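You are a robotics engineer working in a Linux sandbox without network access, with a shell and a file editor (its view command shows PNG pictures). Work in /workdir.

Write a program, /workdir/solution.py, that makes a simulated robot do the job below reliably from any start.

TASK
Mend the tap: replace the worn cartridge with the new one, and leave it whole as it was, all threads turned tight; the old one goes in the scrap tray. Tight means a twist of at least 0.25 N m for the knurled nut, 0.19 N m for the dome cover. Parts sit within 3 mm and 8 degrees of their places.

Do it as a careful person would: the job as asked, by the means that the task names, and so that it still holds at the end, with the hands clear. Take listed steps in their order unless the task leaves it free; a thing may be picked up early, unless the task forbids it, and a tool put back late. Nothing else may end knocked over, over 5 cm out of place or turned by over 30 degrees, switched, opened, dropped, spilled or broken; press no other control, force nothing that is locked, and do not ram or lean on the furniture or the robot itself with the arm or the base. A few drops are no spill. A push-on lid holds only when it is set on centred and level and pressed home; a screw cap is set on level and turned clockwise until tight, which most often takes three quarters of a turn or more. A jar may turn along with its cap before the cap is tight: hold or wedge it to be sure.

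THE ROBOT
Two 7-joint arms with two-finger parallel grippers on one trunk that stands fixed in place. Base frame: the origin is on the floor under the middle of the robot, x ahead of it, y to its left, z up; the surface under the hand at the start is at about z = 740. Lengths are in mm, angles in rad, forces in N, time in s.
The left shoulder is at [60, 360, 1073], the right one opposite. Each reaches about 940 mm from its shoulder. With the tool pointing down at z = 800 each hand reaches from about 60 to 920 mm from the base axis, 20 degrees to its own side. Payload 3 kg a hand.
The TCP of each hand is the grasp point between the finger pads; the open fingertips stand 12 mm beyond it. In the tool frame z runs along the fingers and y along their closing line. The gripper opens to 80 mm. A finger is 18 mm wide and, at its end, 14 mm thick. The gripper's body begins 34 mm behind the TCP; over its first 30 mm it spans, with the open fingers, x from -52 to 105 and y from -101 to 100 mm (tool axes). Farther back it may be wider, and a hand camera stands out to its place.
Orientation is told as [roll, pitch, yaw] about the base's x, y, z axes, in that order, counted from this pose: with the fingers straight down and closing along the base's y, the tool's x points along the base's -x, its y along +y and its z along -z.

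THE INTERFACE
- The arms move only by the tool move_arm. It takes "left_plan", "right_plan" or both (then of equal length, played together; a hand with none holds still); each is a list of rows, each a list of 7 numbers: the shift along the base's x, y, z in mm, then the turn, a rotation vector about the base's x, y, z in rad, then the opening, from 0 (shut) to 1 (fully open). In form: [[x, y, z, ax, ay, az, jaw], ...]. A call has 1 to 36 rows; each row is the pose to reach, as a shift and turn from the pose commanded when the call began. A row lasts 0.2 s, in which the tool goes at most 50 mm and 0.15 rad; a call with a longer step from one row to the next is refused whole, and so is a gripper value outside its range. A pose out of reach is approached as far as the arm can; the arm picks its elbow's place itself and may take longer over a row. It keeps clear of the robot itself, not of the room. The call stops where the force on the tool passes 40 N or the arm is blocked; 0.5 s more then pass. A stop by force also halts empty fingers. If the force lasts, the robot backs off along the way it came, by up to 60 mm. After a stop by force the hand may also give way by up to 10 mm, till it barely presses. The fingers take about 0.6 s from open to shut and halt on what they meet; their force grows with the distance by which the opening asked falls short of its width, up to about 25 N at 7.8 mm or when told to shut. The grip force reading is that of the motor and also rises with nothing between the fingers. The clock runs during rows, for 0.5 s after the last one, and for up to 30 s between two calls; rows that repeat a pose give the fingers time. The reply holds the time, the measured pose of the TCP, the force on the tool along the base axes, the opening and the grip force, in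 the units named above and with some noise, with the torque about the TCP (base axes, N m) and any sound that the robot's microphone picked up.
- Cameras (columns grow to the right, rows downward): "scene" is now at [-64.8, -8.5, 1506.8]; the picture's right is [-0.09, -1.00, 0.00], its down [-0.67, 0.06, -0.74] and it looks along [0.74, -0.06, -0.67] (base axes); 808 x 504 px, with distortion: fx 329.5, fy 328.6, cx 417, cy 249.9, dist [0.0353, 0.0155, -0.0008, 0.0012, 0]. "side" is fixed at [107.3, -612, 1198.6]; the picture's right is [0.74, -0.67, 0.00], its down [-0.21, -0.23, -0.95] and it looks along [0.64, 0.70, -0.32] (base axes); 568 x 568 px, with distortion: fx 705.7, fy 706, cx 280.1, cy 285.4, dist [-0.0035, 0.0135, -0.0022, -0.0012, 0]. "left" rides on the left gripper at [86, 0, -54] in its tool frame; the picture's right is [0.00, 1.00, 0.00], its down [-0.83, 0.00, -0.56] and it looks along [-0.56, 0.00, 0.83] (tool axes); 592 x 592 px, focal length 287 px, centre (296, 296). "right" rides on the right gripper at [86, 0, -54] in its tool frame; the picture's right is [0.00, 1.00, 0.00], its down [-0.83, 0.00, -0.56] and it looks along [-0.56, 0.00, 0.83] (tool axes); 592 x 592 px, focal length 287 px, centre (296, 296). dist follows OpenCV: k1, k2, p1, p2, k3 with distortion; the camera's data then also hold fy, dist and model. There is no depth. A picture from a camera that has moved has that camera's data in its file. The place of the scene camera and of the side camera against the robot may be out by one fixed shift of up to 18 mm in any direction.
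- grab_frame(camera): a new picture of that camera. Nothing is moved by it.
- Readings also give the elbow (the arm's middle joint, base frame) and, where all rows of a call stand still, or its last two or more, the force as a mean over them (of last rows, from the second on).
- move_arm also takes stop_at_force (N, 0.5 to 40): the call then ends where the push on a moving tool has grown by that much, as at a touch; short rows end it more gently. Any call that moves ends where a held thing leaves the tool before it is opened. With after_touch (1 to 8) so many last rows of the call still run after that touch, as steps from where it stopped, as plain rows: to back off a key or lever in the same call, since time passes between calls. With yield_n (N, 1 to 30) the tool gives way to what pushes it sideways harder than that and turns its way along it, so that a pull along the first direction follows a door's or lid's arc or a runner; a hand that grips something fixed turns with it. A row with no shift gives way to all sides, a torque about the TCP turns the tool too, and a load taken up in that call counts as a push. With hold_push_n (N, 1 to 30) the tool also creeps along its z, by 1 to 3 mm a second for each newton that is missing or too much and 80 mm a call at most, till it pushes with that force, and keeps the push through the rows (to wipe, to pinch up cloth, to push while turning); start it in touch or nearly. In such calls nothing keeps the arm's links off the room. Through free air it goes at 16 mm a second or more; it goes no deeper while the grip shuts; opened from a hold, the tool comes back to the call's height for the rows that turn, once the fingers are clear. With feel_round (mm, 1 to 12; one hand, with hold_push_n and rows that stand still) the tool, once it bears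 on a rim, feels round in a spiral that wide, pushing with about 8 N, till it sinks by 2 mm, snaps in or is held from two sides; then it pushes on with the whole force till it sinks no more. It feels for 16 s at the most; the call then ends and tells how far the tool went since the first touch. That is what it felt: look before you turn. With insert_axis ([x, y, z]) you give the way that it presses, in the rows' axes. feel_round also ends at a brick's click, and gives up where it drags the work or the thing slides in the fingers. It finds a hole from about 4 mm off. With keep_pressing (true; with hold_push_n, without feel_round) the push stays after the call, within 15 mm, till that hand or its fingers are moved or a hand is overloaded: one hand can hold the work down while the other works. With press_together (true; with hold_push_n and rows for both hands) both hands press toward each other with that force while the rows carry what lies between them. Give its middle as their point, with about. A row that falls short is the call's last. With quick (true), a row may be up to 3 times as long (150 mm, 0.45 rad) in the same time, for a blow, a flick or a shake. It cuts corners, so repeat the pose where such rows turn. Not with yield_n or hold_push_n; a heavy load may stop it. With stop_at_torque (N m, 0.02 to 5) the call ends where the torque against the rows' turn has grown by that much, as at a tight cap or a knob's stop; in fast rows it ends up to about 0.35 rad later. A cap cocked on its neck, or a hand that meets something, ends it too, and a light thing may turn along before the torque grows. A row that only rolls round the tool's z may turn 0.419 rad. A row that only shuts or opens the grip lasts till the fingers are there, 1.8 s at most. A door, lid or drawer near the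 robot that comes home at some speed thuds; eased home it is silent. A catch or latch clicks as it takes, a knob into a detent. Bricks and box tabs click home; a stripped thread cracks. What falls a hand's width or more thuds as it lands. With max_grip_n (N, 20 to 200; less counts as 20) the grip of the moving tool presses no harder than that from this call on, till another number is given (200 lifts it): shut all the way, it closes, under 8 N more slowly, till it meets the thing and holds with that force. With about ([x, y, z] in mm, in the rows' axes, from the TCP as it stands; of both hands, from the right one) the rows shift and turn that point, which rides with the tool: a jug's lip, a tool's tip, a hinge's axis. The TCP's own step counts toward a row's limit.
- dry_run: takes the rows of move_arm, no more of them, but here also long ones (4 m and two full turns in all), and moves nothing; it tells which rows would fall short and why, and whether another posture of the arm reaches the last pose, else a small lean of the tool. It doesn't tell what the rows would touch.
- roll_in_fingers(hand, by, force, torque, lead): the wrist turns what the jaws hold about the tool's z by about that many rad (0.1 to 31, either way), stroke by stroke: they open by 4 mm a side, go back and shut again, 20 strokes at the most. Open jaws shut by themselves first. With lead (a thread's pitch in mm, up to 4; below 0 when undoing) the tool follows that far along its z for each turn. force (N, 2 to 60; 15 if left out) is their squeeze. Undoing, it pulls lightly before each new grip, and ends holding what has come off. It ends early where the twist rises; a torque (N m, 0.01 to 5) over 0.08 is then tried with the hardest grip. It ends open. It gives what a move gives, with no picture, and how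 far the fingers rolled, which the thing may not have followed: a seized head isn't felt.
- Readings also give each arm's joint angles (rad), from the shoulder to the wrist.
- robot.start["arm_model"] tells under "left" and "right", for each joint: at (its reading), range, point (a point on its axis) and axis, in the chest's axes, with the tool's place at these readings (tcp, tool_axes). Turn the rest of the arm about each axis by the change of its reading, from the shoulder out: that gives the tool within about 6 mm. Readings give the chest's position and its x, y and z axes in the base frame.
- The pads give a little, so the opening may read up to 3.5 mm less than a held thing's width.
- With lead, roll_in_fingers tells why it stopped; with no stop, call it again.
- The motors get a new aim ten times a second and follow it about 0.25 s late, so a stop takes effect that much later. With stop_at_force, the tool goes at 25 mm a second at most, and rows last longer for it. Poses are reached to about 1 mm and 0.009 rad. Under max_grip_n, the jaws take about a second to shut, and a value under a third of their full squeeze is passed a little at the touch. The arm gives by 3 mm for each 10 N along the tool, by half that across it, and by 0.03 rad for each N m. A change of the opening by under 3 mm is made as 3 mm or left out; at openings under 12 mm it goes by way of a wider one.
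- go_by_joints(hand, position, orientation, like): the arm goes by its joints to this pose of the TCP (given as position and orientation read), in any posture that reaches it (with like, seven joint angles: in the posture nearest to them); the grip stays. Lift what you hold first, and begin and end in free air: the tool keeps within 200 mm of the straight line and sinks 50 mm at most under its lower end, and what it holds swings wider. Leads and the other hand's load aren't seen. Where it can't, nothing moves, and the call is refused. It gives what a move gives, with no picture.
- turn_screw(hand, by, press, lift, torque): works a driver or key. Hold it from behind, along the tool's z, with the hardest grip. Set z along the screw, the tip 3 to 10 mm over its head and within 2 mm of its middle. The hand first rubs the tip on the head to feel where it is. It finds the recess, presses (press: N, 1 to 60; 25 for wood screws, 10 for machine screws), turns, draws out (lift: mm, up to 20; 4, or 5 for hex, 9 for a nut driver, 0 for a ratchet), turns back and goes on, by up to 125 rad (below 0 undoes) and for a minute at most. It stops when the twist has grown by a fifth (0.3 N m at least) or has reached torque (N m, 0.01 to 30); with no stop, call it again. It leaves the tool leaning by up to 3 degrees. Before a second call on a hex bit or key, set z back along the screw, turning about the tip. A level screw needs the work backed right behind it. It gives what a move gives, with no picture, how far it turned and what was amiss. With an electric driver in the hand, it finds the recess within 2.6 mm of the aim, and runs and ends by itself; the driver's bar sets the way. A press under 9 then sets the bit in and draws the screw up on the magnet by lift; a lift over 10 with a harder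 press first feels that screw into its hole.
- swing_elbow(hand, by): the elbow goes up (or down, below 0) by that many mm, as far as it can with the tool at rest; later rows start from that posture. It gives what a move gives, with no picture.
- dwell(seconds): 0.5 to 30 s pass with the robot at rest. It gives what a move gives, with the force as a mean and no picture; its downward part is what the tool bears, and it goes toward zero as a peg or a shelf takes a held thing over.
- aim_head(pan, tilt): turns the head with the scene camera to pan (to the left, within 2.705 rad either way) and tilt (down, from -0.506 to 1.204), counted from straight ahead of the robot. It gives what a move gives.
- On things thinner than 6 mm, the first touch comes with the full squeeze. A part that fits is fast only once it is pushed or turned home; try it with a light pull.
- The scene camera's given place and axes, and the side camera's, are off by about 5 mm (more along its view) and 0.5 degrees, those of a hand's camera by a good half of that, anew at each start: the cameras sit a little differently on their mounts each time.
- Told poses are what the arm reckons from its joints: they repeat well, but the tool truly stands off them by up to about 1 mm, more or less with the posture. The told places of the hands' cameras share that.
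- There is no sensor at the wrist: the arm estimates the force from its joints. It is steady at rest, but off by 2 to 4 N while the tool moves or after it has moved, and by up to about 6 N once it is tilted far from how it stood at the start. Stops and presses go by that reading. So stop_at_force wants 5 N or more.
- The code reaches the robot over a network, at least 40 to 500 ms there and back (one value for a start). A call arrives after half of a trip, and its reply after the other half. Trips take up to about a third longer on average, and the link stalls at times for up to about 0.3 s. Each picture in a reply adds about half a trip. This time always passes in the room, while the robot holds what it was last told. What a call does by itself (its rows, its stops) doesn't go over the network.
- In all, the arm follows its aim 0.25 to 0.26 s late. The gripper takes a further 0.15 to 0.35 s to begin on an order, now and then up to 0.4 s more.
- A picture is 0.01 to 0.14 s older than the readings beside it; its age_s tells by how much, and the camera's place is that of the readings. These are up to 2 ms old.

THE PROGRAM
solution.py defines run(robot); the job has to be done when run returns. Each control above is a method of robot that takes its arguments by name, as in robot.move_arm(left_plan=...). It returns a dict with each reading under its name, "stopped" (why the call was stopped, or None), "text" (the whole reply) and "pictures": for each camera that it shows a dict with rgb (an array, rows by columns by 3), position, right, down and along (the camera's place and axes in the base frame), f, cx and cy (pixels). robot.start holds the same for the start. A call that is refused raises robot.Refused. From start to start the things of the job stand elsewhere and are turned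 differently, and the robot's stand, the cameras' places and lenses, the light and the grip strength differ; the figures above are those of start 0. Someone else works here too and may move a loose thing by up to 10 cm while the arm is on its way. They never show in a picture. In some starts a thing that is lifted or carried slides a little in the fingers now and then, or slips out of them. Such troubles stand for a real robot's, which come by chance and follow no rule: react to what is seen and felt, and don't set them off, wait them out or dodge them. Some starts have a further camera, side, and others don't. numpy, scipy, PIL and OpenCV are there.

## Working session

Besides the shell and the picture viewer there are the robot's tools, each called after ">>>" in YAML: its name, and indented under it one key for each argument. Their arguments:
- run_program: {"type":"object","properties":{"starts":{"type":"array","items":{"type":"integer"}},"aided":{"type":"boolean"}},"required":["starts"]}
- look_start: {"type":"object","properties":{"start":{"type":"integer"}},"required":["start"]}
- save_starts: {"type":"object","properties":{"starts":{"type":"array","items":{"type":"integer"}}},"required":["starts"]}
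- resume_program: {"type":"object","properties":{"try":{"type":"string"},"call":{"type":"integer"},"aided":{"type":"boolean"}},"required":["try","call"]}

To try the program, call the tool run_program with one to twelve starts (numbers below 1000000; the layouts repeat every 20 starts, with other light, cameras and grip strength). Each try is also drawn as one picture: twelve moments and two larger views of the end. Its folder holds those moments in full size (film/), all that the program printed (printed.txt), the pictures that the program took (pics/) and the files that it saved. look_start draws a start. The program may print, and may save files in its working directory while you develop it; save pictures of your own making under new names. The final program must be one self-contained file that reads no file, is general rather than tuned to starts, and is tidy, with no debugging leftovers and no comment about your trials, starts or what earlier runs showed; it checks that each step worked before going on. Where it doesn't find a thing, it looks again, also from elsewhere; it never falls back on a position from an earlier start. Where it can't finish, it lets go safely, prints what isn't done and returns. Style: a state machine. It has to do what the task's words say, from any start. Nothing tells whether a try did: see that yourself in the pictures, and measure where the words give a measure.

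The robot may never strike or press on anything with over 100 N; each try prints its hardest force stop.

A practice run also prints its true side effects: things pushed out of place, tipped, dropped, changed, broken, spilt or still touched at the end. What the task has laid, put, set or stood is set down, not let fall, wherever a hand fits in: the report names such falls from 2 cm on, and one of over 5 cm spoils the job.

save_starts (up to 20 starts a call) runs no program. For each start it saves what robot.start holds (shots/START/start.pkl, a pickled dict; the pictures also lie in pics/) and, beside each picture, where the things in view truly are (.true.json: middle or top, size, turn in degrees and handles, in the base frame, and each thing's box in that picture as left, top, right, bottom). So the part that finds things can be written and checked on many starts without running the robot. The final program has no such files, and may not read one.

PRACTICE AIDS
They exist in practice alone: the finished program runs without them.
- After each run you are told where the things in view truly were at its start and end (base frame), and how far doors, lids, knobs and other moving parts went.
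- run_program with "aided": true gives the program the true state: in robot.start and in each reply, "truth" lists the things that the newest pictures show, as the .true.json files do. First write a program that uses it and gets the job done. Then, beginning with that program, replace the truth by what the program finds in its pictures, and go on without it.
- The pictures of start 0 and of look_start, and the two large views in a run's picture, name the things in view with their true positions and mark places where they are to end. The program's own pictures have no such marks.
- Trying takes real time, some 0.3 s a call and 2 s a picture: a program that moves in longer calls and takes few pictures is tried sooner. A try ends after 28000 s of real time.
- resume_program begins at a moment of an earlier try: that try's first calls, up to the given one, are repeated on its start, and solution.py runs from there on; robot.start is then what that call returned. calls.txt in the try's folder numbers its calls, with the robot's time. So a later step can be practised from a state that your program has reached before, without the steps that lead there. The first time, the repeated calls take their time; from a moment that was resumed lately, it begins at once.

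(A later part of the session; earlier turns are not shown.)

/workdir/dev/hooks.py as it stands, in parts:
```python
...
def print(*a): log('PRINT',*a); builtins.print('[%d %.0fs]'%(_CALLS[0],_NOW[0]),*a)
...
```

View /workdir/runs/045_start88/film.png

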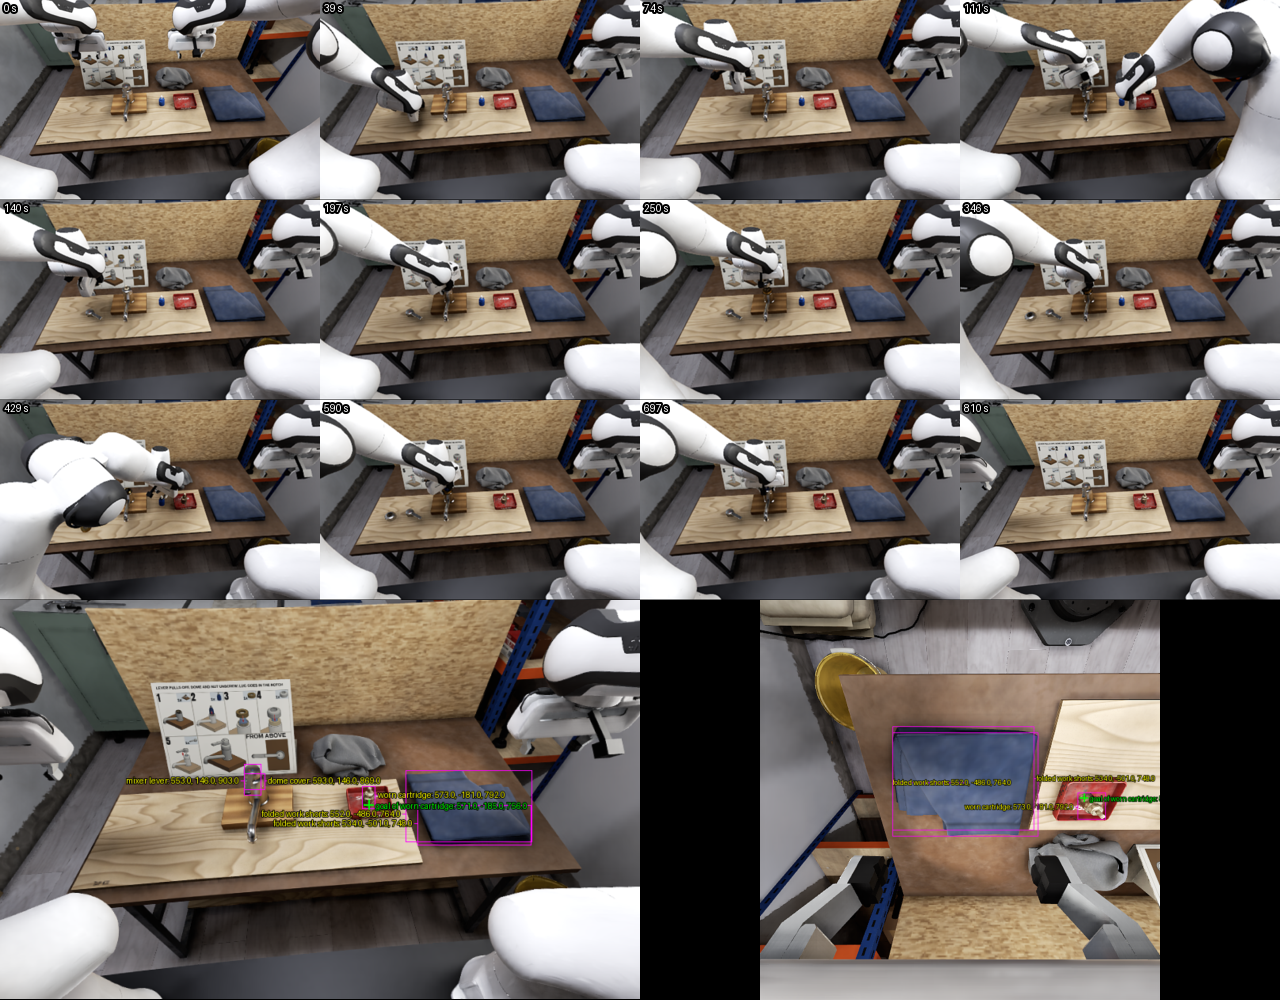

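```bash
cd /workdir && md5sum solution.py dev/solution_044.py && ls runs | tail -25 && cat runs/045_start88/printed.txt | tail -30 && tail -30 runs/045_start88/calls.txt | cut -c1-260
```

```text
17d58c5448b41c6778cf84099aeded84  solution.py
17d58c5448b41c6778cf84099aeded84  dev/solution_044.py
041_start7
041_start8
041_start9
042_start13
043_start3
044_start72
044_start73
044_start74
044_start75
044_start76
044_start77
044_start78
044_start79
044_start80
044_start81
044_start82
044_start83
045_start84
045_start85
045_start86
045_start87
045_start88
045_start89
045_start90
045_start91
PUT_DOWN: a part has slipped out of the left hand
The knurled nut is tight at 0.66 N m.
The dome cover is tight at 0.89 N m.
The tap is mended.
525 773.0 s move_arm
526 773.1 s grab_frame
527 774.6 s move_arm
528 775.6 s move_arm
529 775.8 s grab_frame
530 777.4 s move_arm
531 778.2 s move_arm
532 779.0 s move_arm
533 779.9 s move_arm
534 782.0 s move_arm
535 783.0 s move_arm
536 783.9 s move_arm
537 787.0 s move_arm
538 788.5 s move_arm
539 789.6 s move_arm
540 790.8 s move_arm
541 792.3 s move_arm
542 793.6 s move_arm
543 794.8 s move_arm
544 796.0 s move_arm
545 797.3 s move_arm
546 798.5 s move_arm
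547 799.7 s move_arm
548 801.0 s move_arm
549 802.4 s move_arm
550 803.2 s move_arm
551 803.5 s dry_run
552 804.5 s move_arm
553 804.6 s grab_frame
554 809.9 s move_arm
```

```bash
cd /workdir && cat dev/x8.py; echo ------; cat dev/x9.py; echo -----; cat build.py; grep -n "snap\|click" solution.py; wc solution.py
```

```text
def run(robot):
    # breakaway test: fingers stand open round a threaded part
    s=robot.start
    side=min(('left','right'),key=lambda h:s[h+'_position'][2])
    def mv(dz=0,az=0,jaw=0,n=1,**k):
        return robot.move_arm(**{side+'_plan':[[0,0,dz,0,0,az,jaw]]*n},**k)
    def tr():
        r=robot.grab_frame(camera=side)
        return [(t['name'][:9],t['centre'],t.get('yaw')) for t in r.get('truth') or [] if t['name'] in('dome cover','knurled nut','old mixer tap')]
    op=s[side+'_opening']/80
    r=mv(jaw=op,n=3); m0=r[side+'_moment'][2]
    print('open',r[side+'_position'],r[side+'_opening'],m0,tr())
    r=mv(n=3,max_grip_n=200); print('grip',r[side+'_opening'],r[side+'_moment'][2]-m0)
    out=[]
    for i in range(22):
        r=mv(az=0.01,n=2); out.append((round(r[side+'_orientation'][2],3),round(r[side+'_moment'][2]-m0,2)))
    print(out)
    r=mv(jaw=op,n=3); print('open',round(r[side+'_moment'][2]-m0,2),tr())
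------

def run(robot):
    s=robot.start
    side=min(('left','right'),key=lambda h:s[h+'_position'][2])
    def mv(dz=0,az=0,jaw=0,n=1,**k):
        r=robot.move_arm(**{side+'_plan':[[0,0,dz,0,0,az,jaw]]*n},**k)
        if 'heard' in r['text']: print([l for l in r['text'].split('\n') if 'heard' in l])
        return r
    def tr():
        r=robot.grab_frame(camera=side)
        return [(t['name'][:4],t['centre'][2],t.get('yaw')) for t in r.get('truth') or [] if t['name'] in('dome cover','knurled nut','old mixer tap')]
    op=s[side+'_opening']/80
    print(tr())
    for k in range(7):
        r=mv(jaw=op,n=3); m0=r[side+'_moment'][2]
        r=mv(n=3,max_grip_n=200); mv(dz=-2)
        out=[]
        for i in range(4):
            r=mv(az=-0.025,n=2); out.append(round(r[side+'_moment'][2]-m0,2))
        h=r[side+'_moment'][2]
        r=mv(jaw=op,n=3); print(r[side+'_orientation'][2],out,'rel %.2f'%(h-r[side+'_moment'][2]),tr()); mv(dz=2,jaw=op)
-----
import sys,glob,pickle,base64
# build.py [dev] [resume runs/X call] [exp file]
a=sys.argv[1:]
s='\n'.join(open(f).read().rstrip('\n')+'\n' for f in sorted(glob.glob('/workdir/src/p[0-9]*.py')))
if a:
    s+=open('/workdir/dev/hooks.py').read()
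    if 'resume' in a:
        i=a.index('resume'); d=pickle.load(open('%s/s%03d.pkl'%(a[i+1],int(a[i+2])),'rb')); d['call']=int(a[i+2]); d['model']=pickle.load(open('/workdir/shots/0/start.pkl','rb'))['arm_model']
        s+='import base64\nRESUME=pickle.loads(base64.b64decode(%r))\n'%base64.b64encode(pickle.dumps(d))
    if 'exp' in a: s+=open(a[a.index('exp')+1]).read()
compile(s,'solution.py','exec'); open('/workdir/solution.py','w').write(s); print(len(s.split('\n')),'lines')
1984:        """Press the lever on to the stem with the shut fingertips; True if it is heard to snap."""
1986:        snapped = bool(self.held) and arm.heard('snap')
1989:        if snapped:
1996:            snapped = arm.heard('snap', 'click')
1997:            if snapped or stopped:
2000:        return snapped
 2044 10728 95118 solution.py
```

```bash
cd /workdir && sed -n 1900,2044p solution.py; grep -n "def heard" -A8 solution.py; ls runs/045_start88; cat runs/045_start88/*.txt | grep -v move_arm | grep -v grab_frame | grep -v dry_run | head -40
```

```text
            if self.foot[2] < home + 1.8:
                return True
            if attempt < 3 and self.is_blocked():
                arm.feel_in(3)
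        return False

    def fasten(self):
        part, caught = self.part, True
        if part.turns:
            self.screw_on()
        elif part is LEVER:
            caught = self.press_home()
        else:
            self.let_go()
        self.rise()
        if not (caught and self.sits_home(part)):
            print(f'The {part.name} is not home; it comes off again.')
            return State.TAKE_OFF
        self.fastened.add(part)
        self.proud = 0.0
        return State.CHOOSE

    def sits_home(self, part):
        """Whether the part is seen at the height and the yaw of its place."""
        view = self.look_at_tap()
        wanted = self.seat_pose(part)
        fitted = refine([view], part.whole, wanted, [0.3, 0.3, 3, 0, 0, 0.1 * bool(part.key)])
        (edges, _), seen = best_of((match(view, part.whole, pose), pose) for pose in (wanted, fitted))
        return (edges > 0.35 and abs(seen.position[2] - wanted.position[2]) < (5.5 if part is NEW else 2.0)
                and abs(wrapped(seen.yaw - wanted.yaw)) < 0.09)

    def released_twist(self):
        """Let go, and tell the twist that the fingers had on the part."""
        holding = self.arm.twist
        self.let_go()
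        return holding - self.arm.twist

    def screw_on(self):
        """Run the part down its thread, then turn it tight."""
        arm, part = self.arm, self.part
        first_yaw = arm.easy_yaw(self.tap.position) + STROKE / 2
        lowest = self.tap.position + (part.seat + part.grip) * UP
        if not self.held:
            self.look_at_tap(first_yaw)
            self.lower_round_seated(first_yaw, 2.0)
            self.grip()
        left, snug, enough = arm.pose.position[2] - lowest[2], False, []
        for _ in range(3 * part.turns + 20):
            if snug:
                twist = self.tighten()
                if twist > TWIST_MARGIN * part.tight:
                    enough.append(twist)
                if twist > END_TWIST or len(enough) == 6:   # weak fingers may slide before that twist
                    print(f'The {part.name} is tight at {max(enough):.2f} N m.')
                    self.tight.add(part)
                    return
                snug = twist > 0.12 or bool(enough)
            else:
                snug = self.run_down()
                left -= PITCH * (first_yaw - arm.yaw) / (2 * np.pi)
            arm.move(lowest + max(left, 0.5) * UP, arm.yaw if snug else first_yaw, turn=0.4)
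            self.grip(max_grip_n=200 if snug else 20)
        self.let_go()
        raise Trouble(f'the {part.name} does not get tight')

    def run_down(self):
        """One stroke to the right with a light grip; True if the thread seems to be at its end."""
        arm = self.arm
        arm.shift(-1.5, max_grip_n=20)
        stopped = arm.shift(-PITCH * STROKE / (2 * np.pi), yaw=arm.yaw - STROKE, turn=0.3, stop_at_torque=0.35)
        return self.released_twist() > 0.15 or bool(stopped)

    def tighten(self):
        """Turn on by small steps, pressing down so that the tap stays put.  Returns the twist."""
        arm = self.arm
        arm.shift(-2.0)
        idle = arm.twist
        for _ in range(4):
            arm.move(yaw=arm.yaw - 0.02)
            if arm.twist - idle > END_TWIST:
                break
        return self.released_twist()

    def press_home(self):
        """Press the lever on to the stem with the shut fingertips; True if it is heard to snap."""
        arm = self.arm
        snapped = bool(self.held) and arm.heard('snap')
        if self.held:
            self.let_go()
        if snapped:
            return True
        top = self.tap.position + (LEVER.seat + 28 + FINGERTIP) * UP
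        self.travel(top, arm.yaw, 0)
        arm.go(top + 3 * UP, step=10)
        for _ in range(14):
            stopped = arm.shift(-2, step=1, rest=1)
            snapped = arm.heard('snap', 'click')
            if snapped or stopped:
                break
        arm.move(top + 20 * UP, step=8)
        return snapped

    # ---- states: mishaps and ending

    def free_hand(self):
        """Open the fingers unless they carry a part, and rise."""
        arm = self.arm
        arm.adopt_pose()
        if self.held and self.slipped and self.part not in self.stack:
            self.loose[self.part] = Pose(self.ground(self.foot) + 18 * UP, TOPPLED).along(-self.part.middle)
            self.retakes = 2
        if self.slipped or self.part in self.stack:
            self.held = None
        self.slipped = False
        if not self.held and arm.opening_asked == 0:
            arm.set_fingers(arm.opening + 14)
        self.rise()

    def recover(self):
        self.free_hand()
        if not self.measured:
            return State.FIND_TAP
        if self.held:
            self.spot = self.free_spot([self.arm])
            return State.PUT_DOWN
        return State.CHOOSE if self.tray else State.FIND_KIT

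    def give_up(self):
        """Set down what the hand still carries."""
        self.free_hand()
        if self.held:
            ground = next(iter(self.free_spots([self.arm])), self.ground(self.foot))
            self.travel(ground, self.arm.wrist_yaw(self.arm.yaw, ground))
            self.feel_down(self.touch_point(ground, self.arm.aim.axes) - 8 * UP, 2, 8)
            self.let_go()
        return State.WITHDRAW

    def withdraw(self):
        self.use(self.arm)
        self.travel(self.rest_place(self.arm), 0.0, FULL_OPENING)
        return State.END


def run(robot):
    Job(robot).run()
851:    def heard(self, *sounds):
852-        return any(f'heard: {sound}' in self.reply['text'] for sound in sounds)
853-
854-    def adopt_pose(self):
855-        self.aim = self.pose
856-        self.yaw = self.wrist_yaw(hand_angles(self.aim.axes)[0], self.aim.position)
857-
858-    def easy_yaw(self, point):
859-        """The yaw in the middle of what the wrist allows over this point."""
calls.txt
film
film.png
pics
printed.txt
solution.py
PUT_DOWN: a part has slipped out of the left hand
The knurled nut is tight at 0.66 N m.
The dome cover is tight at 0.89 N m.
The tap is mended.
```

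```bash
cd /workdir && cat > dev/x10.py <<'EOF'
def run(robot):
    s=robot.start
    side=min(('left','right'),key=lambda h:s[h+'_position'][2])
    print('START', side, s[side+'_position'], s[side+'_orientation'], s[side+'_force'], s[side+'_opening'])
    print(s['text'][:900])
    def tr():
        r=robot.grab_frame(camera=side)
        return [(t['name'][:9],t['centre'],t.get('yaw')) for t in r.get('truth') or []]
    def mv(dz=0,jaw=0,n=1,**k):
        r=robot.move_arm(**{side+'_plan':[[0,0,dz*(i+1)/n,0,0,0,jaw] for i in range(n)]+[[0,0,dz,0,0,0,jaw]]},**k)
        print(r[side+'_position'],r[side+'_force'],r[side+'_opening'],r['stopped'],[l for l in r['text'].split('\n') if 'heard' in l])
        return r
    print(tr())
    mv(30,n=4)
    print(tr())
EOF
cp dev/x10.py solution.py
```

```text
(no output)
```

>>> resume_program:
  try: "045_start88"
  call: 549
  aided: true

```text
start 88: the program crashed; ended at 803 s after 1 calls; force stops 0; side effects: none; picture: runs/046_start88/film.png
truly, at the start (base frame, mm): new cartridge middle [572.0, -47.0, 788.0], turned 48.0 degrees; dome cover middle [590.0, 145.0, 869.0], turned -90.0 degrees; mixer lever middle [551.0, 145.0, 902.0], turned -90.0 degrees; scrap top [570.0, -185.0, 756.0], turned -90.0 degrees; tap leaflet middle [844.0, 243.0, 873.0], turned -90.0 degrees; old mixer tap middle [526.0, 145.0, 810.0], turned -90.0 degrees; scrap tray middle [570.0, -185.0, 766.0], turned -90.0 degrees; tap kit board middle [520.0, 145.0, 746.0], turned -90.0 degrees; grey work shorts middle [799.0, -129.0, 773.0], its own corners (two of the hem, then the upper outer ends) [[753.0, -119.0, 741.0], [762.0, -248.0, 741.0], [866.0, -248.0, 746.0], [892.0, -99.0, 742.0]], the middle of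 its top edge [819.0, -205.0, 741.0], 18% lying open; folded work shorts middle [552.0, -486.0, 764.0], turned -89.0 degrees
truly, at the end (base frame, mm): new cartridge middle [591.0, 146.0, 866.0], turned -85.0 degrees; dome cover middle [593.0, 146.0, 869.0], turned 148.0 degrees; mixer lever middle [553.0, 146.0, 903.0], turned -90.0 degrees; worn cartridge middle [573.0, -181.0, 792.0], turned -134.0 degrees; scrap top [571.0, -185.0, 756.0], turned -90.0 degrees; old mixer tap middle [529.0, 145.0, 810.0], turned -89.0 degrees; tap kit board middle [521.0, 145.0, 746.0], turned -90.0 degrees; tap leaflet middle [844.0, 243.0, 873.0], turned -90.0 degrees; folded work shorts middle [552.0, -486.0, 764.0], turned -89.0 degrees; folded work shorts middle [534.0, -501.0, 748.0], turned -91.0 degrees; scrap tray middle [571.0, -185.0, 766.0], turned -90.0 degrees; grey work shorts middle [799.0, -129.0, 773.0], its own corners (two of the hem, then the upper outer ends) [[753.0, -119.0, 741.0], [762.0, -248.0, 741.0], [866.0, -248.0, 746.0], [892.0, -99.0, 742.0]], the middle of its top edge [819.0, -205.0, 741.0], 18% lying open
START left [593.0, 145.5, 945.0] [-0.002, 0.003, -2.538] [0.8, 0.2, -1.3] 0.0
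time_s: 802.4
left_position: [593.0, 145.5, 945.0]
left_orientation: [-0.002, 0.003, -2.538]
left_force: [0.8, 0.2, -1.3]
left_moment: [-0.01, 0.17, -0.11]
left_opening: 0.0
left_grasp_force: 24.4
left_joint angles: [-0.101, 0.267, 0.499, 2.105, -0.18, 0.806, -2.03]
left_elbow: [217.1, 336.0, 1358.9]
right_position: [400.3, -484.9, 1091.7]
right_orientation: [0.002, 0.004, 0.0]
right_force: [0.5, -0.5, 0.2]
right_moment: [0.03, -0.02, 0.01]
right_opening: 79.9
right_grasp_force: 0.0
right_joint angles: [-0.035, -0.62, -0.283, 2.583, -0.175, 1.169, -0.197]
right_elbow: [-59.8, -378.9, 1376.0]
left joints allow a turn about the tool's z of: [2.094, -4.189]
chest position: [0.0, 0.0, 1073.1]
chest axes: [[1.0, 0.0, 0.0], [0.0, 1.0, 0.0], [0.0, 0.0, 1.0]]
head pan, tilt: [-0.084, 0.819]
Traceback (most recent call last):
  File "solution.py", line 13, in run
    print(tr())
          ~~^^
  File "solution.py", line 8, in tr
    return [(t['name'][:9],t['centre'],t.get('yaw')) for t in r.get('truth') or []]
                           ~^^^^^^^^^^
KeyError: 'centre'
```

```bash
cd /workdir && cat > dev/x10.py <<'EOF'
def run(robot):
    s=robot.start
    side=min(('left','right'),key=lambda h:s[h+'_position'][2])
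    print('START', side, s[side+'_position'], s[side+'_orientation'], s[side+'_force'], s[side+'_opening'])
    print([l for l in s['text'].split('\n') if 'heard' in l or 'stop' in l])
    def tr():
        r=robot.grab_frame(camera=side)
        return [t for t in r.get('truth') or [] if t['name'] in ('mixer lever','old mixer tap','dome cover')]
    def mv(dz=0,jaw=0,n=1,az=0,**k):
        r=robot.move_arm(**{side+'_plan':[[0,0,dz*(i+1)/n,0,0,az*(i+1)/n,jaw] for i in range(n)]+[[0,0,dz,0,0,az,jaw]]*2},**k)
        print(r[side+'_position'],r[side+'_force'],r[side+'_opening'],r['stopped'],[l for l in r['text'].split('\n') if 'heard' in l])
        return r
    r=mv(30,n=4)
    print(tr())
    yaw=r[side+'_orientation'][2]
    import math
    want=min((0,math.pi,-math.pi),key=lambda w:abs(w-yaw))
    r=mv(0,jaw=1,n=8,az=want-yaw)
    r=mv(900-r[side+'_position'][2],jaw=1,n=10,stop_at_force=8)
    r=mv(0,jaw=0,n=2,max_grip_n=200)
    for i in range(5):
        r=mv(1.0)
    print(tr())
    mv(-5,n=3)
    mv(0,jaw=1,n=2)
    mv(60,jaw=1,n=4)
    print(tr())
EOF
cp dev/x10.py solution.py
```

```text
(no output)
```

>>> resume_program:
  try: "045_start88"
  call: 548
  aided: true

```text
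start 88: the program ran to its end; ended at 823 s after 15 calls; force stops 0; side effects: none; picture: runs/047_start88/film.png
truly, at the start (base frame, mm): new cartridge middle [572.0, -47.0, 788.0], turned 48.0 degrees; dome cover middle [590.0, 145.0, 869.0], turned -90.0 degrees; mixer lever middle [551.0, 145.0, 902.0], turned -90.0 degrees; scrap top [570.0, -185.0, 756.0], turned -90.0 degrees; tap leaflet middle [844.0, 243.0, 873.0], turned -90.0 degrees; old mixer tap middle [526.0, 145.0, 810.0], turned -90.0 degrees; scrap tray middle [570.0, -185.0, 766.0], turned -90.0 degrees; tap kit board middle [520.0, 145.0, 746.0], turned -90.0 degrees; grey work shorts middle [799.0, -129.0, 773.0], its own corners (two of the hem, then the upper outer ends) [[753.0, -119.0, 741.0], [762.0, -248.0, 741.0], [866.0, -248.0, 746.0], [892.0, -99.0, 742.0]], the middle of its top edge [819.0, -205.0, 741.0], 18% lying open; folded work shorts middle [552.0, -486.0, 764.0], turned -89.0 degrees
truly, at the end (base frame, mm): new cartridge middle [591.0, 146.0, 866.0], turned -85.0 degrees; dome cover middle [593.0, 146.0, 869.0], turned 148.0 degrees; mixer lever middle [553.0, 146.0, 903.0], turned -90.0 degrees; worn cartridge middle [573.0, -181.0, 792.0], turned -134.0 degrees; scrap top [571.0, -185.0, 756.0], turned -90.0 degrees; old mixer tap middle [529.0, 145.0, 810.0], turned -89.0 degrees; tap kit board middle [521.0, 145.0, 746.0], turned -90.0 degrees; tap leaflet middle [844.0, 243.0, 873.0], turned -90.0 degrees; folded work shorts middle [552.0, -486.0, 764.0], turned -89.0 degrees; folded work shorts middle [534.0, -501.0, 748.0], turned -91.0 degrees; scrap tray middle [571.0, -185.0, 766.0], turned -90.0 degrees; grey work shorts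 middle [799.0, -129.0, 773.0], its own corners (two of the hem, then the upper outer ends) [[753.0, -119.0, 741.0], [762.0, -248.0, 741.0], [866.0, -248.0, 746.0], [892.0, -99.0, 742.0]], the middle of its top edge [819.0, -205.0, 741.0], 18% lying open
START left [593.3, 145.2, 924.5] [-0.002, 0.003, -2.536] [-3.5, 3.8, 18.8] 0.0
['heard: snap']
[592.8, 145.1, 945.8] [0.9, -0.3, -1.1] 0.0 None ['heard: pop']
[{'name': 'dome cover', 'centre': [593.0, 146.0, 869.0], 'size': [55.0, 55.0, 25.0], 'yaw': 148.0, 'tilt': 0, 'foot_top_z': [856.0, 881.0]}, {'name': 'mixer lever', 'centre': [553.0, 146.0, 903.0], 'size': [44.0, 123.0, 34.0], 'yaw': -90.0, 'tilt': 0, 'foot_top_z': [886.0, 920.0]}, {'name': 'old mixer tap', 'centre': [529.0, 145.0, 810.0], 'size': [200.0, 238.0, 116.0], 'yaw': -89.0, 'tilt': 0, 'foot_top_z': [752.0, 868.0]}]
[592.9, 144.8, 946.1] [1.1, 0.3, -0.4] 79.9 None []
[593.3, 144.8, 900.0] [0.7, 1.3, -0.2] 79.9 None []
[593.4, 144.8, 900.2] [0.7, 1.2, -0.2] 43.4 None []
[593.4, 144.9, 900.5] [0.7, 1.1, -1.4] 43.4 None []
[593.2, 145.0, 901.6] [0.6, 1.0, -1.2] 43.4 None []
[593.3, 144.8, 902.4] [0.5, 1.1, -1.6] 43.4 None []
[593.2, 145.0, 903.3] [0.6, 0.9, -1.8] 43.4 None []
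[593.3, 145.0, 904.3] [0.7, 0.8, -1.6] 43.4 None []
[{'name': 'dome cover', 'centre': [593.0, 146.0, 869.0], 'size': [55.0, 55.0, 25.0], 'yaw': 148.0, 'tilt': 0, 'foot_top_z': [856.0, 881.0]}, {'name': 'mixer lever', 'centre': [553.0, 146.0, 907.0], 'size': [44.0, 123.0, 34.0], 'yaw': -90.0, 'tilt': 0, 'foot_top_z': [890.0, 925.0]}, {'name': 'old mixer tap', 'centre': [529.0, 145.0, 810.0], 'size': [200.0, 238.0, 116.0], 'yaw': -89.0, 'tilt': 0, 'foot_top_z': [752.0, 868.0]}]
[593.5, 144.9, 900.1] [0.5, 1.1, 0.7] 43.4 None []
[593.5, 144.9, 900.2] [1.0, 1.1, -0.5] 79.9 None []
[593.2, 145.1, 959.4] [0.4, 1.0, -0.8] 79.9 None []
[{'name': 'dome cover', 'centre': [593.0, 146.0, 869.0], 'size': [55.0, 55.0, 25.0], 'yaw': 148.0, 'tilt': 0, 'foot_top_z': [856.0, 881.0]}, {'name': 'mixer lever', 'centre': [553.0, 146.0, 903.0], 'size': [44.0, 123.0, 34.0], 'yaw': -90.0, 'tilt': 0, 'foot_top_z': [886.0, 920.0]}, {'name': 'old mixer tap', 'centre': [529.0, 145.0, 810.0], 'size': [200.0, 238.0, 116.0], 'yaw': -89.0, 'tilt': 0, 'foot_top_z': [752.0, 868.0]}]
```

```bash
cd /workdir && cp dev/solution_044.py solution.py && sed -n 1130,1420p solution.py
```

```text
        for other in self.arms:
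            if other is not arm and apart(other.aim.position, self.rest_place(other)) > 10:
                self.arm = other
                self.park()
        self.arm = arm

    def nearest_arm(self, point):
        return min(self.arms, key=lambda arm: arm.stretch(point))

    def best_stance(self, options, opening, floor):
        """Of these pairs of a cost and a stance over a floor, the best that has room and is in reach."""
        arm, ranked = self.arm, []
        obstacles = self.obstacles(self.part)
        obstacles = obstacles[obstacles[:, 2] > floor + 2]
        for cost, stance in options:
            stance.yaw = arm.wrist_yaw(stance.yaw, stance.point)
            axes, way_out = stance.axes, stance.way_out
            room = min(clearance(obstacles, Pose(stance.point + out * way_out + above * UP, axes), opening)
                       for out, above in ((0, 0), (30, 0), (40, 25), (40, 60), (40, 110)))
            if room > 3:
                cost += 60 * sum(apart(stance.point, other.point) < 30 and abs(stance.yaw - other.yaw) < 0.6
                                 for other in self.bad_stances)
                ranked.append((cost + 4 * abs(stance.yaw - 0.5 * arm.easy_yaw(stance.point)) - min(room, 25),
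                               stance))
        ranked.sort(key=lambda entry: entry[0])
        self.stance = next((stance for _, stance in ranked[:80] if arm.can_reach(stance, self.travel_height)), None)
        return self.stance

    # ---- looking

    def look_down(self, point, ahead=CAMERA_BEHIND, higher=0.0, yaw=None):
        """A view of a point from above, with the TCP `ahead` of it (86 puts the camera right over it)."""
        arm, obstacles = self.arm, self.obstacles()
        height = self.travel_height + higher
        wanted = arm.yaw if yaw is None else yaw
        options = []
        for turn, nearer, _ in lattice(span(np.pi, 0.3), (0, 30, 60)):
            option = arm.wrist_yaw(wanted + turn, point)
            place = at_height(point, height) + ahead * heading(option)
            nearer += max(0.0, arm.stretch(place) - EASY_REACH + 10)
            place = place + nearer * at_height(arm.shoulder - place, 0) / arm.stretch(place)
            if clearance(obstacles, Pose(place, hand_axes(option)), FULL_OPENING) > 8:
                options.append((abs(option - wanted) + nearer / 10, Stance(place, option)))
        for _, stance in sorted(options, key=lambda entry: entry[0]):
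            if arm.can_reach(stance, height):
                self.travel(stance.point, stance.yaw)
                return arm.look() if arm.board_tint.any() else self.white_balanced(self.tap.position)
        raise OutOfSight('no place to look from is in reach')

    def white_balanced(self, near):
        """A view in which the board beside this point sets the camera's idea of colours."""
        view = self.arm.look()
        tint = view.usual_tint(near + lattice(np.arange(-200, 60, 10), span(420, 10)))
        self.arm.board_tint = self.arm.board_tint + tint
        view.tint -= tint
        return view

    def look_at_tap(self, yaw=None):
        """Bring the tap's pose up to date, and return the view."""
        for _ in range(3):
            view = self.look_down(self.tap.position, 70, yaw=yaw)
            pose = track_tap(view, self.stack, self.tap)
            if pose:
                self.tap = Pose(at_height(pose.position, self.board), pose.axes)
                return view
            found = find_tap(self.look_down(self.tap.position, 0, 100), self.stack, self.tap.position, 150)
            if found and found[0][0] > 0.4:
                self.tap = Pose(at_height(found[1].position, self.board), found[1].axes)
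        raise Trouble('the tap does not look as it should')

    def reach_for(self, point):
        """With an empty hand, get ready to look at this point: with the other arm if it is too far."""
        if self.held:
            return
        if self.arm.stretch(point) > EASY_REACH + 60:
            self.use(self.nearest_arm(point))
        if not self.arm.calibrated:
            self.fit_camera(*self.views_round_tap(), 0.3)
        if self.arm.upper_arm_roll > 1.25:
            self.park()

    def look_for(self, part, point, ahead, higher=0.0, yaw=None):
        """A view of a point in which the other loose parts are blotted out."""
        view = self.look_down(point, ahead, higher, yaw)
        for other, pose in self.loose.items():
            if other is not part:
                view.pass_over(pose.outward(other.whole.cloud))
        return view

    def search_points(self, last):
        """Where to look for a thing: its last place, then all over the board."""
        points = self.tap.outward(np.vstack([lattice((70,), (-110, 110, -330, 330)),
                                             lattice((-20, 190), (-150, 150))]))
        if last is None:
            return list(points)
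        return [last.position] + sorted(points, key=lambda point: apart(point, last.position))

    def behind_tap(self, view, points):
        """Whether the camera's lines of sight to these points pass through the tap."""
        shares = np.linspace(0, 1, 40)[:, None, None]
        probes = self.tap.inward(points + shares * (view.camera.position - points))
        return ((np.hypot(probes[..., 0], probes[..., 1]) < 28) & (probes[..., 2] < 150)).any(0)

    def locate(self, part):
        """Find a loose part, and measure its pose."""
        pose = next(filter(None, self.sightings(part, self.loose.get(part))), None)
        if pose is None:
            raise Trouble(f'the {part.name} is not to be found')
        self.loose[part] = pose
        return pose

    def sightings(self, part, last):
        """Tries at finding a loose part, the likeliest first; each gives its pose or None."""
        stood = last is None or last.tilt < 0.3
        if last and apart(last.position, self.tap.position) < 90:
            yield self.measure_on_tap(part)
        if last:
            with suppress(OutOfSight):
                yield self.measure_at(part, last.along(part.middle).position, stood)
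        leads, tried = [], []
        for point in self.search_points(last):
            with suppress(OutOfSight):
                self.reach_for(point)
                view = self.look_for(part, point, 0, 40)
                ground = self.ground(point + lattice(span(188, 4), span(188, 4)))
                leads += find_resting(view, part, ground[~self.behind_tap(view, ground)])
            for _ in range(2):
                middle = best_lead(leads, tried)
                if middle is not None:
                    tried.append(middle)
                    with suppress(OutOfSight):
                        yield self.measure_at(part, middle, stood)

    def measure_at(self, part, middle, stood):
        """The pose of a part with its middle near this point, or None.  `stood` tells that it is likely upright."""
        pose = stood and self.measure_standing(part, middle)
        if pose:
            return pose
        pose = find_askew(self.two_views(part, middle), part, middle, 15)
        if pose and pose.tilt < 0.25:
            return self.measure_standing(part, pose.position) or pose
        return pose

    def measure_standing(self, part, point):
        """The pose of a part that stands upright near this point, measured from straight above; or None."""
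        for _ in range(3):
            self.reach_for(point)
            view = self.look_for(part, point, CAMERA_BEHIND)
            pose = find_standing(view, part, self.ground(point), 120)
            if pose is None or self.behind_tap(view, pose.position[None])[0]:
                break
            point = pose.position
            if apart(point, view.camera.position) < 14 and abs(self.ground(point) - point)[2] < 2:
                return pose
        return None

    def two_views(self, part, point):
        """Views of a point from two sides, both clear of the tap."""
        self.reach_for(point)
        toward_tap = np.arctan2(*(self.tap.position - point)[1::-1])
        yaw = toward_tap if 20 < apart(point, self.tap.position) < 200 else self.arm.easy_yaw(point)
        return [self.look_for(part, point, 20, yaw=yaw + turn) for turn in (-1.1, 1.1)]

    def measure_on_tap(self, part):
        """The pose of a part that has fallen back on to the tap, squarely or not; or None."""
        views = self.two_views(part, self.tap.position)
        pose = find_on_stem(views, self.tap) if part is LEVER else find_seated(views, part, self.stack, self.tap)
        if pose:
            return pose
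        pose = find_askew(views, part, self.seat_pose(part).along(part.middle + 27).position, 27)
        return None if pose and self.is_seated(part, pose) else pose

    def is_seated(self, part, pose):
        """Whether a part at this pose sits on the tap as it would just before it is fastened."""
        x, y, z = self.seat_pose(part).inward(pose.position)
        return part is not LEVER and np.hypot(x, y) < 4 and z < 12 and pose.tilt < 0.15

    def locate_tray(self):
        for point in self.search_points(self.tray):
            for _ in range(2):
                self.reach_for(point)
                pose = find_tray(self.look_down(point, 20, 30), at_height(point, self.board), 250)
                if pose is None:
                    break
                self.tray, seen_at = pose, point
                point = pose.position
                if apart(point, seen_at) < 120:
                    return
        raise Trouble('the scrap tray is not to be found')

    def free_spots(self, arms):
        """Places for the part on the board that these arms reach, the best first."""
        taken = cKDTree(self.obstacles(self.part)[:, :2])
        busy = self.tray.position if self.tray else self.tap.position
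        wanted = HANDLE_LENGTH + 10 if self.part is LEVER else 68
        ranked = []
        for place in lattice(np.arange(0, 190, 20), span(380, 20)):
            point = self.tap.outward(place)
            room, stretch = taken.query(point[:2])[0], max(arm.stretch(point) for arm in arms)
            if room > 58 and stretch < EASY_REACH - 20 and not (self.tray and self.in_tray(point)):
                ranked.append((apart(point, self.tap.position) - 0.3 * apart(point, busy) + 0.5 * stretch
                               + 1.5 * max(0, 460 - min(arm.stretch(point) for arm in arms))
                               + 8 * max(0, wanted - room) + 150 * (abs(place[1]) < 170)
                               + 2 * max(0, place[0] - 160), point))
        return [point for _, point in sorted(ranked, key=lambda entry: entry[0])]

    def free_spot(self, arms):
        """The best of those places that is seen to be bare."""
        view = None
        for point in self.free_spots(arms):
            patch = point + np.vstack([ring(radius, 0, 24)[:, :3] for radius in (8, 20, 32, 44)])
            if not (view and apart(point, view.camera.position) < 170
                    and view.shows(view.project(patch), 5).all()):
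                view = self.look_down(point, 20, 20)
            if view.made_of('beige', patch).mean() > 0.97:
                return point
        raise Trouble('there is no free place on the board')

    # ---- states: getting to know the place

    def find_tap(self):
        for view in self.first_views():
            centre = np.array([600.0, 0.0, self.board])
            view.tint -= view.usual_tint(centre + lattice(span(200, 10), span(450, 10)))
            guess = find_tap(view, self.stack, centre, 380)
            if guess is None or guess[0][0] < 0.3:
                continue
            self.use(self.nearest_arm(guess[1].position))
            self.travel(at_height(guess[1].position, self.board + 310), 0.0, FULL_OPENING)
            found = find_tap(self.white_balanced(guess[1].position), self.stack, guess[1].position, 150)
            if found and found[0][0] > 0.45:
                self.tap = found[1]
                return State.MEASURE
        raise Trouble('the tap is not to be found')

    def first_views(self):
        """Views to search for the tap in: from where the cameras are, then from over the table."""
        for arm in self.arms:
            yield arm.look()
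        yield View(self.robot.grab_frame(camera='scene')['pictures']['scene'], False)
        for point in lattice((620, 480), (150, -150, 400, -400), (self.board + 380,)):
            self.use(self.nearest_arm(point))
            self.travel(point, 0.0, FULL_OPENING)
            yield self.arm.look()

    def views_round_tap(self):
        """Views of the tap from all round, and its rough pose."""
        arm = self.arm
        middle = arm.easy_yaw(self.tap.position)
        self.look_down(self.tap.position, 0, 110, yaw=middle)
        views = [self.white_balanced(self.tap.position)]
        found = find_tap(views[0], self.stack, self.tap.position, 120)
        if not found or found[0][0] < 0.4:
            raise Trouble('the tap does not look as it should')
        over = at_height(found[1].position, self.board + 230)
        over += max(0.0, arm.stretch(over) - 720) * unit(at_height(arm.shoulder - over, 0))
        for yaw in middle + np.array([1.8, 0.6, -0.6, -1.8]):
            self.travel(over + 40 * heading(yaw), yaw)
            views.append(arm.look())
        return views, Pose(at_height(found[1].position, self.board), found[1].axes)

    def fit_camera(self, views, rough, height_spread):
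        """Find how the working arm's camera sits on its hand, and the tap's pose with it."""
        shape = tap_shape(self.stack)
        mount, pose = calibrate(views, shape, rough, height_spread)
        if np.median([match(view, shape, pose)[0] for view in views]) < 0.5:
            raise Trouble('the views of the tap do not agree')
        self.arm.mount, self.arm.calibrated, self.tap = mount, True, pose

    def measure(self):
        """Calibrate the camera on the tap, and feel how high the board is."""
        views, rough = self.views_round_tap()
        self.fit_camera(views, rough, 10)
        self.board = self.tap.position[2]
        spot = self.free_spot([self.arm]) + FINGERTIP * UP
        stance = self.best_stance([(0, Stance(spot, yaw)) for yaw in span(np.pi, 0.2)], 0, self.board)
        if stance is None:
            raise Trouble('there is no room to feel for the board')
        self.hover(stance, 14, opening=0)
        if not self.feel_down(spot - 12 * UP, 1.0, 6):
            raise Trouble('the board is not where it seemed to be')
        self.board = self.arm.pose.position[2] - FINGERTIP
        self.arm.shift(30, opening=FULL_OPENING)
        self.fit_camera(views, Pose(at_height(self.tap.position, self.board), self.tap.axes), 0.3)
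        self.measured = True
        return State.FIND_KIT

    def find_kit(self):
        self.locate(NEW)
        self.locate_tray()
        return State.CHOOSE
```

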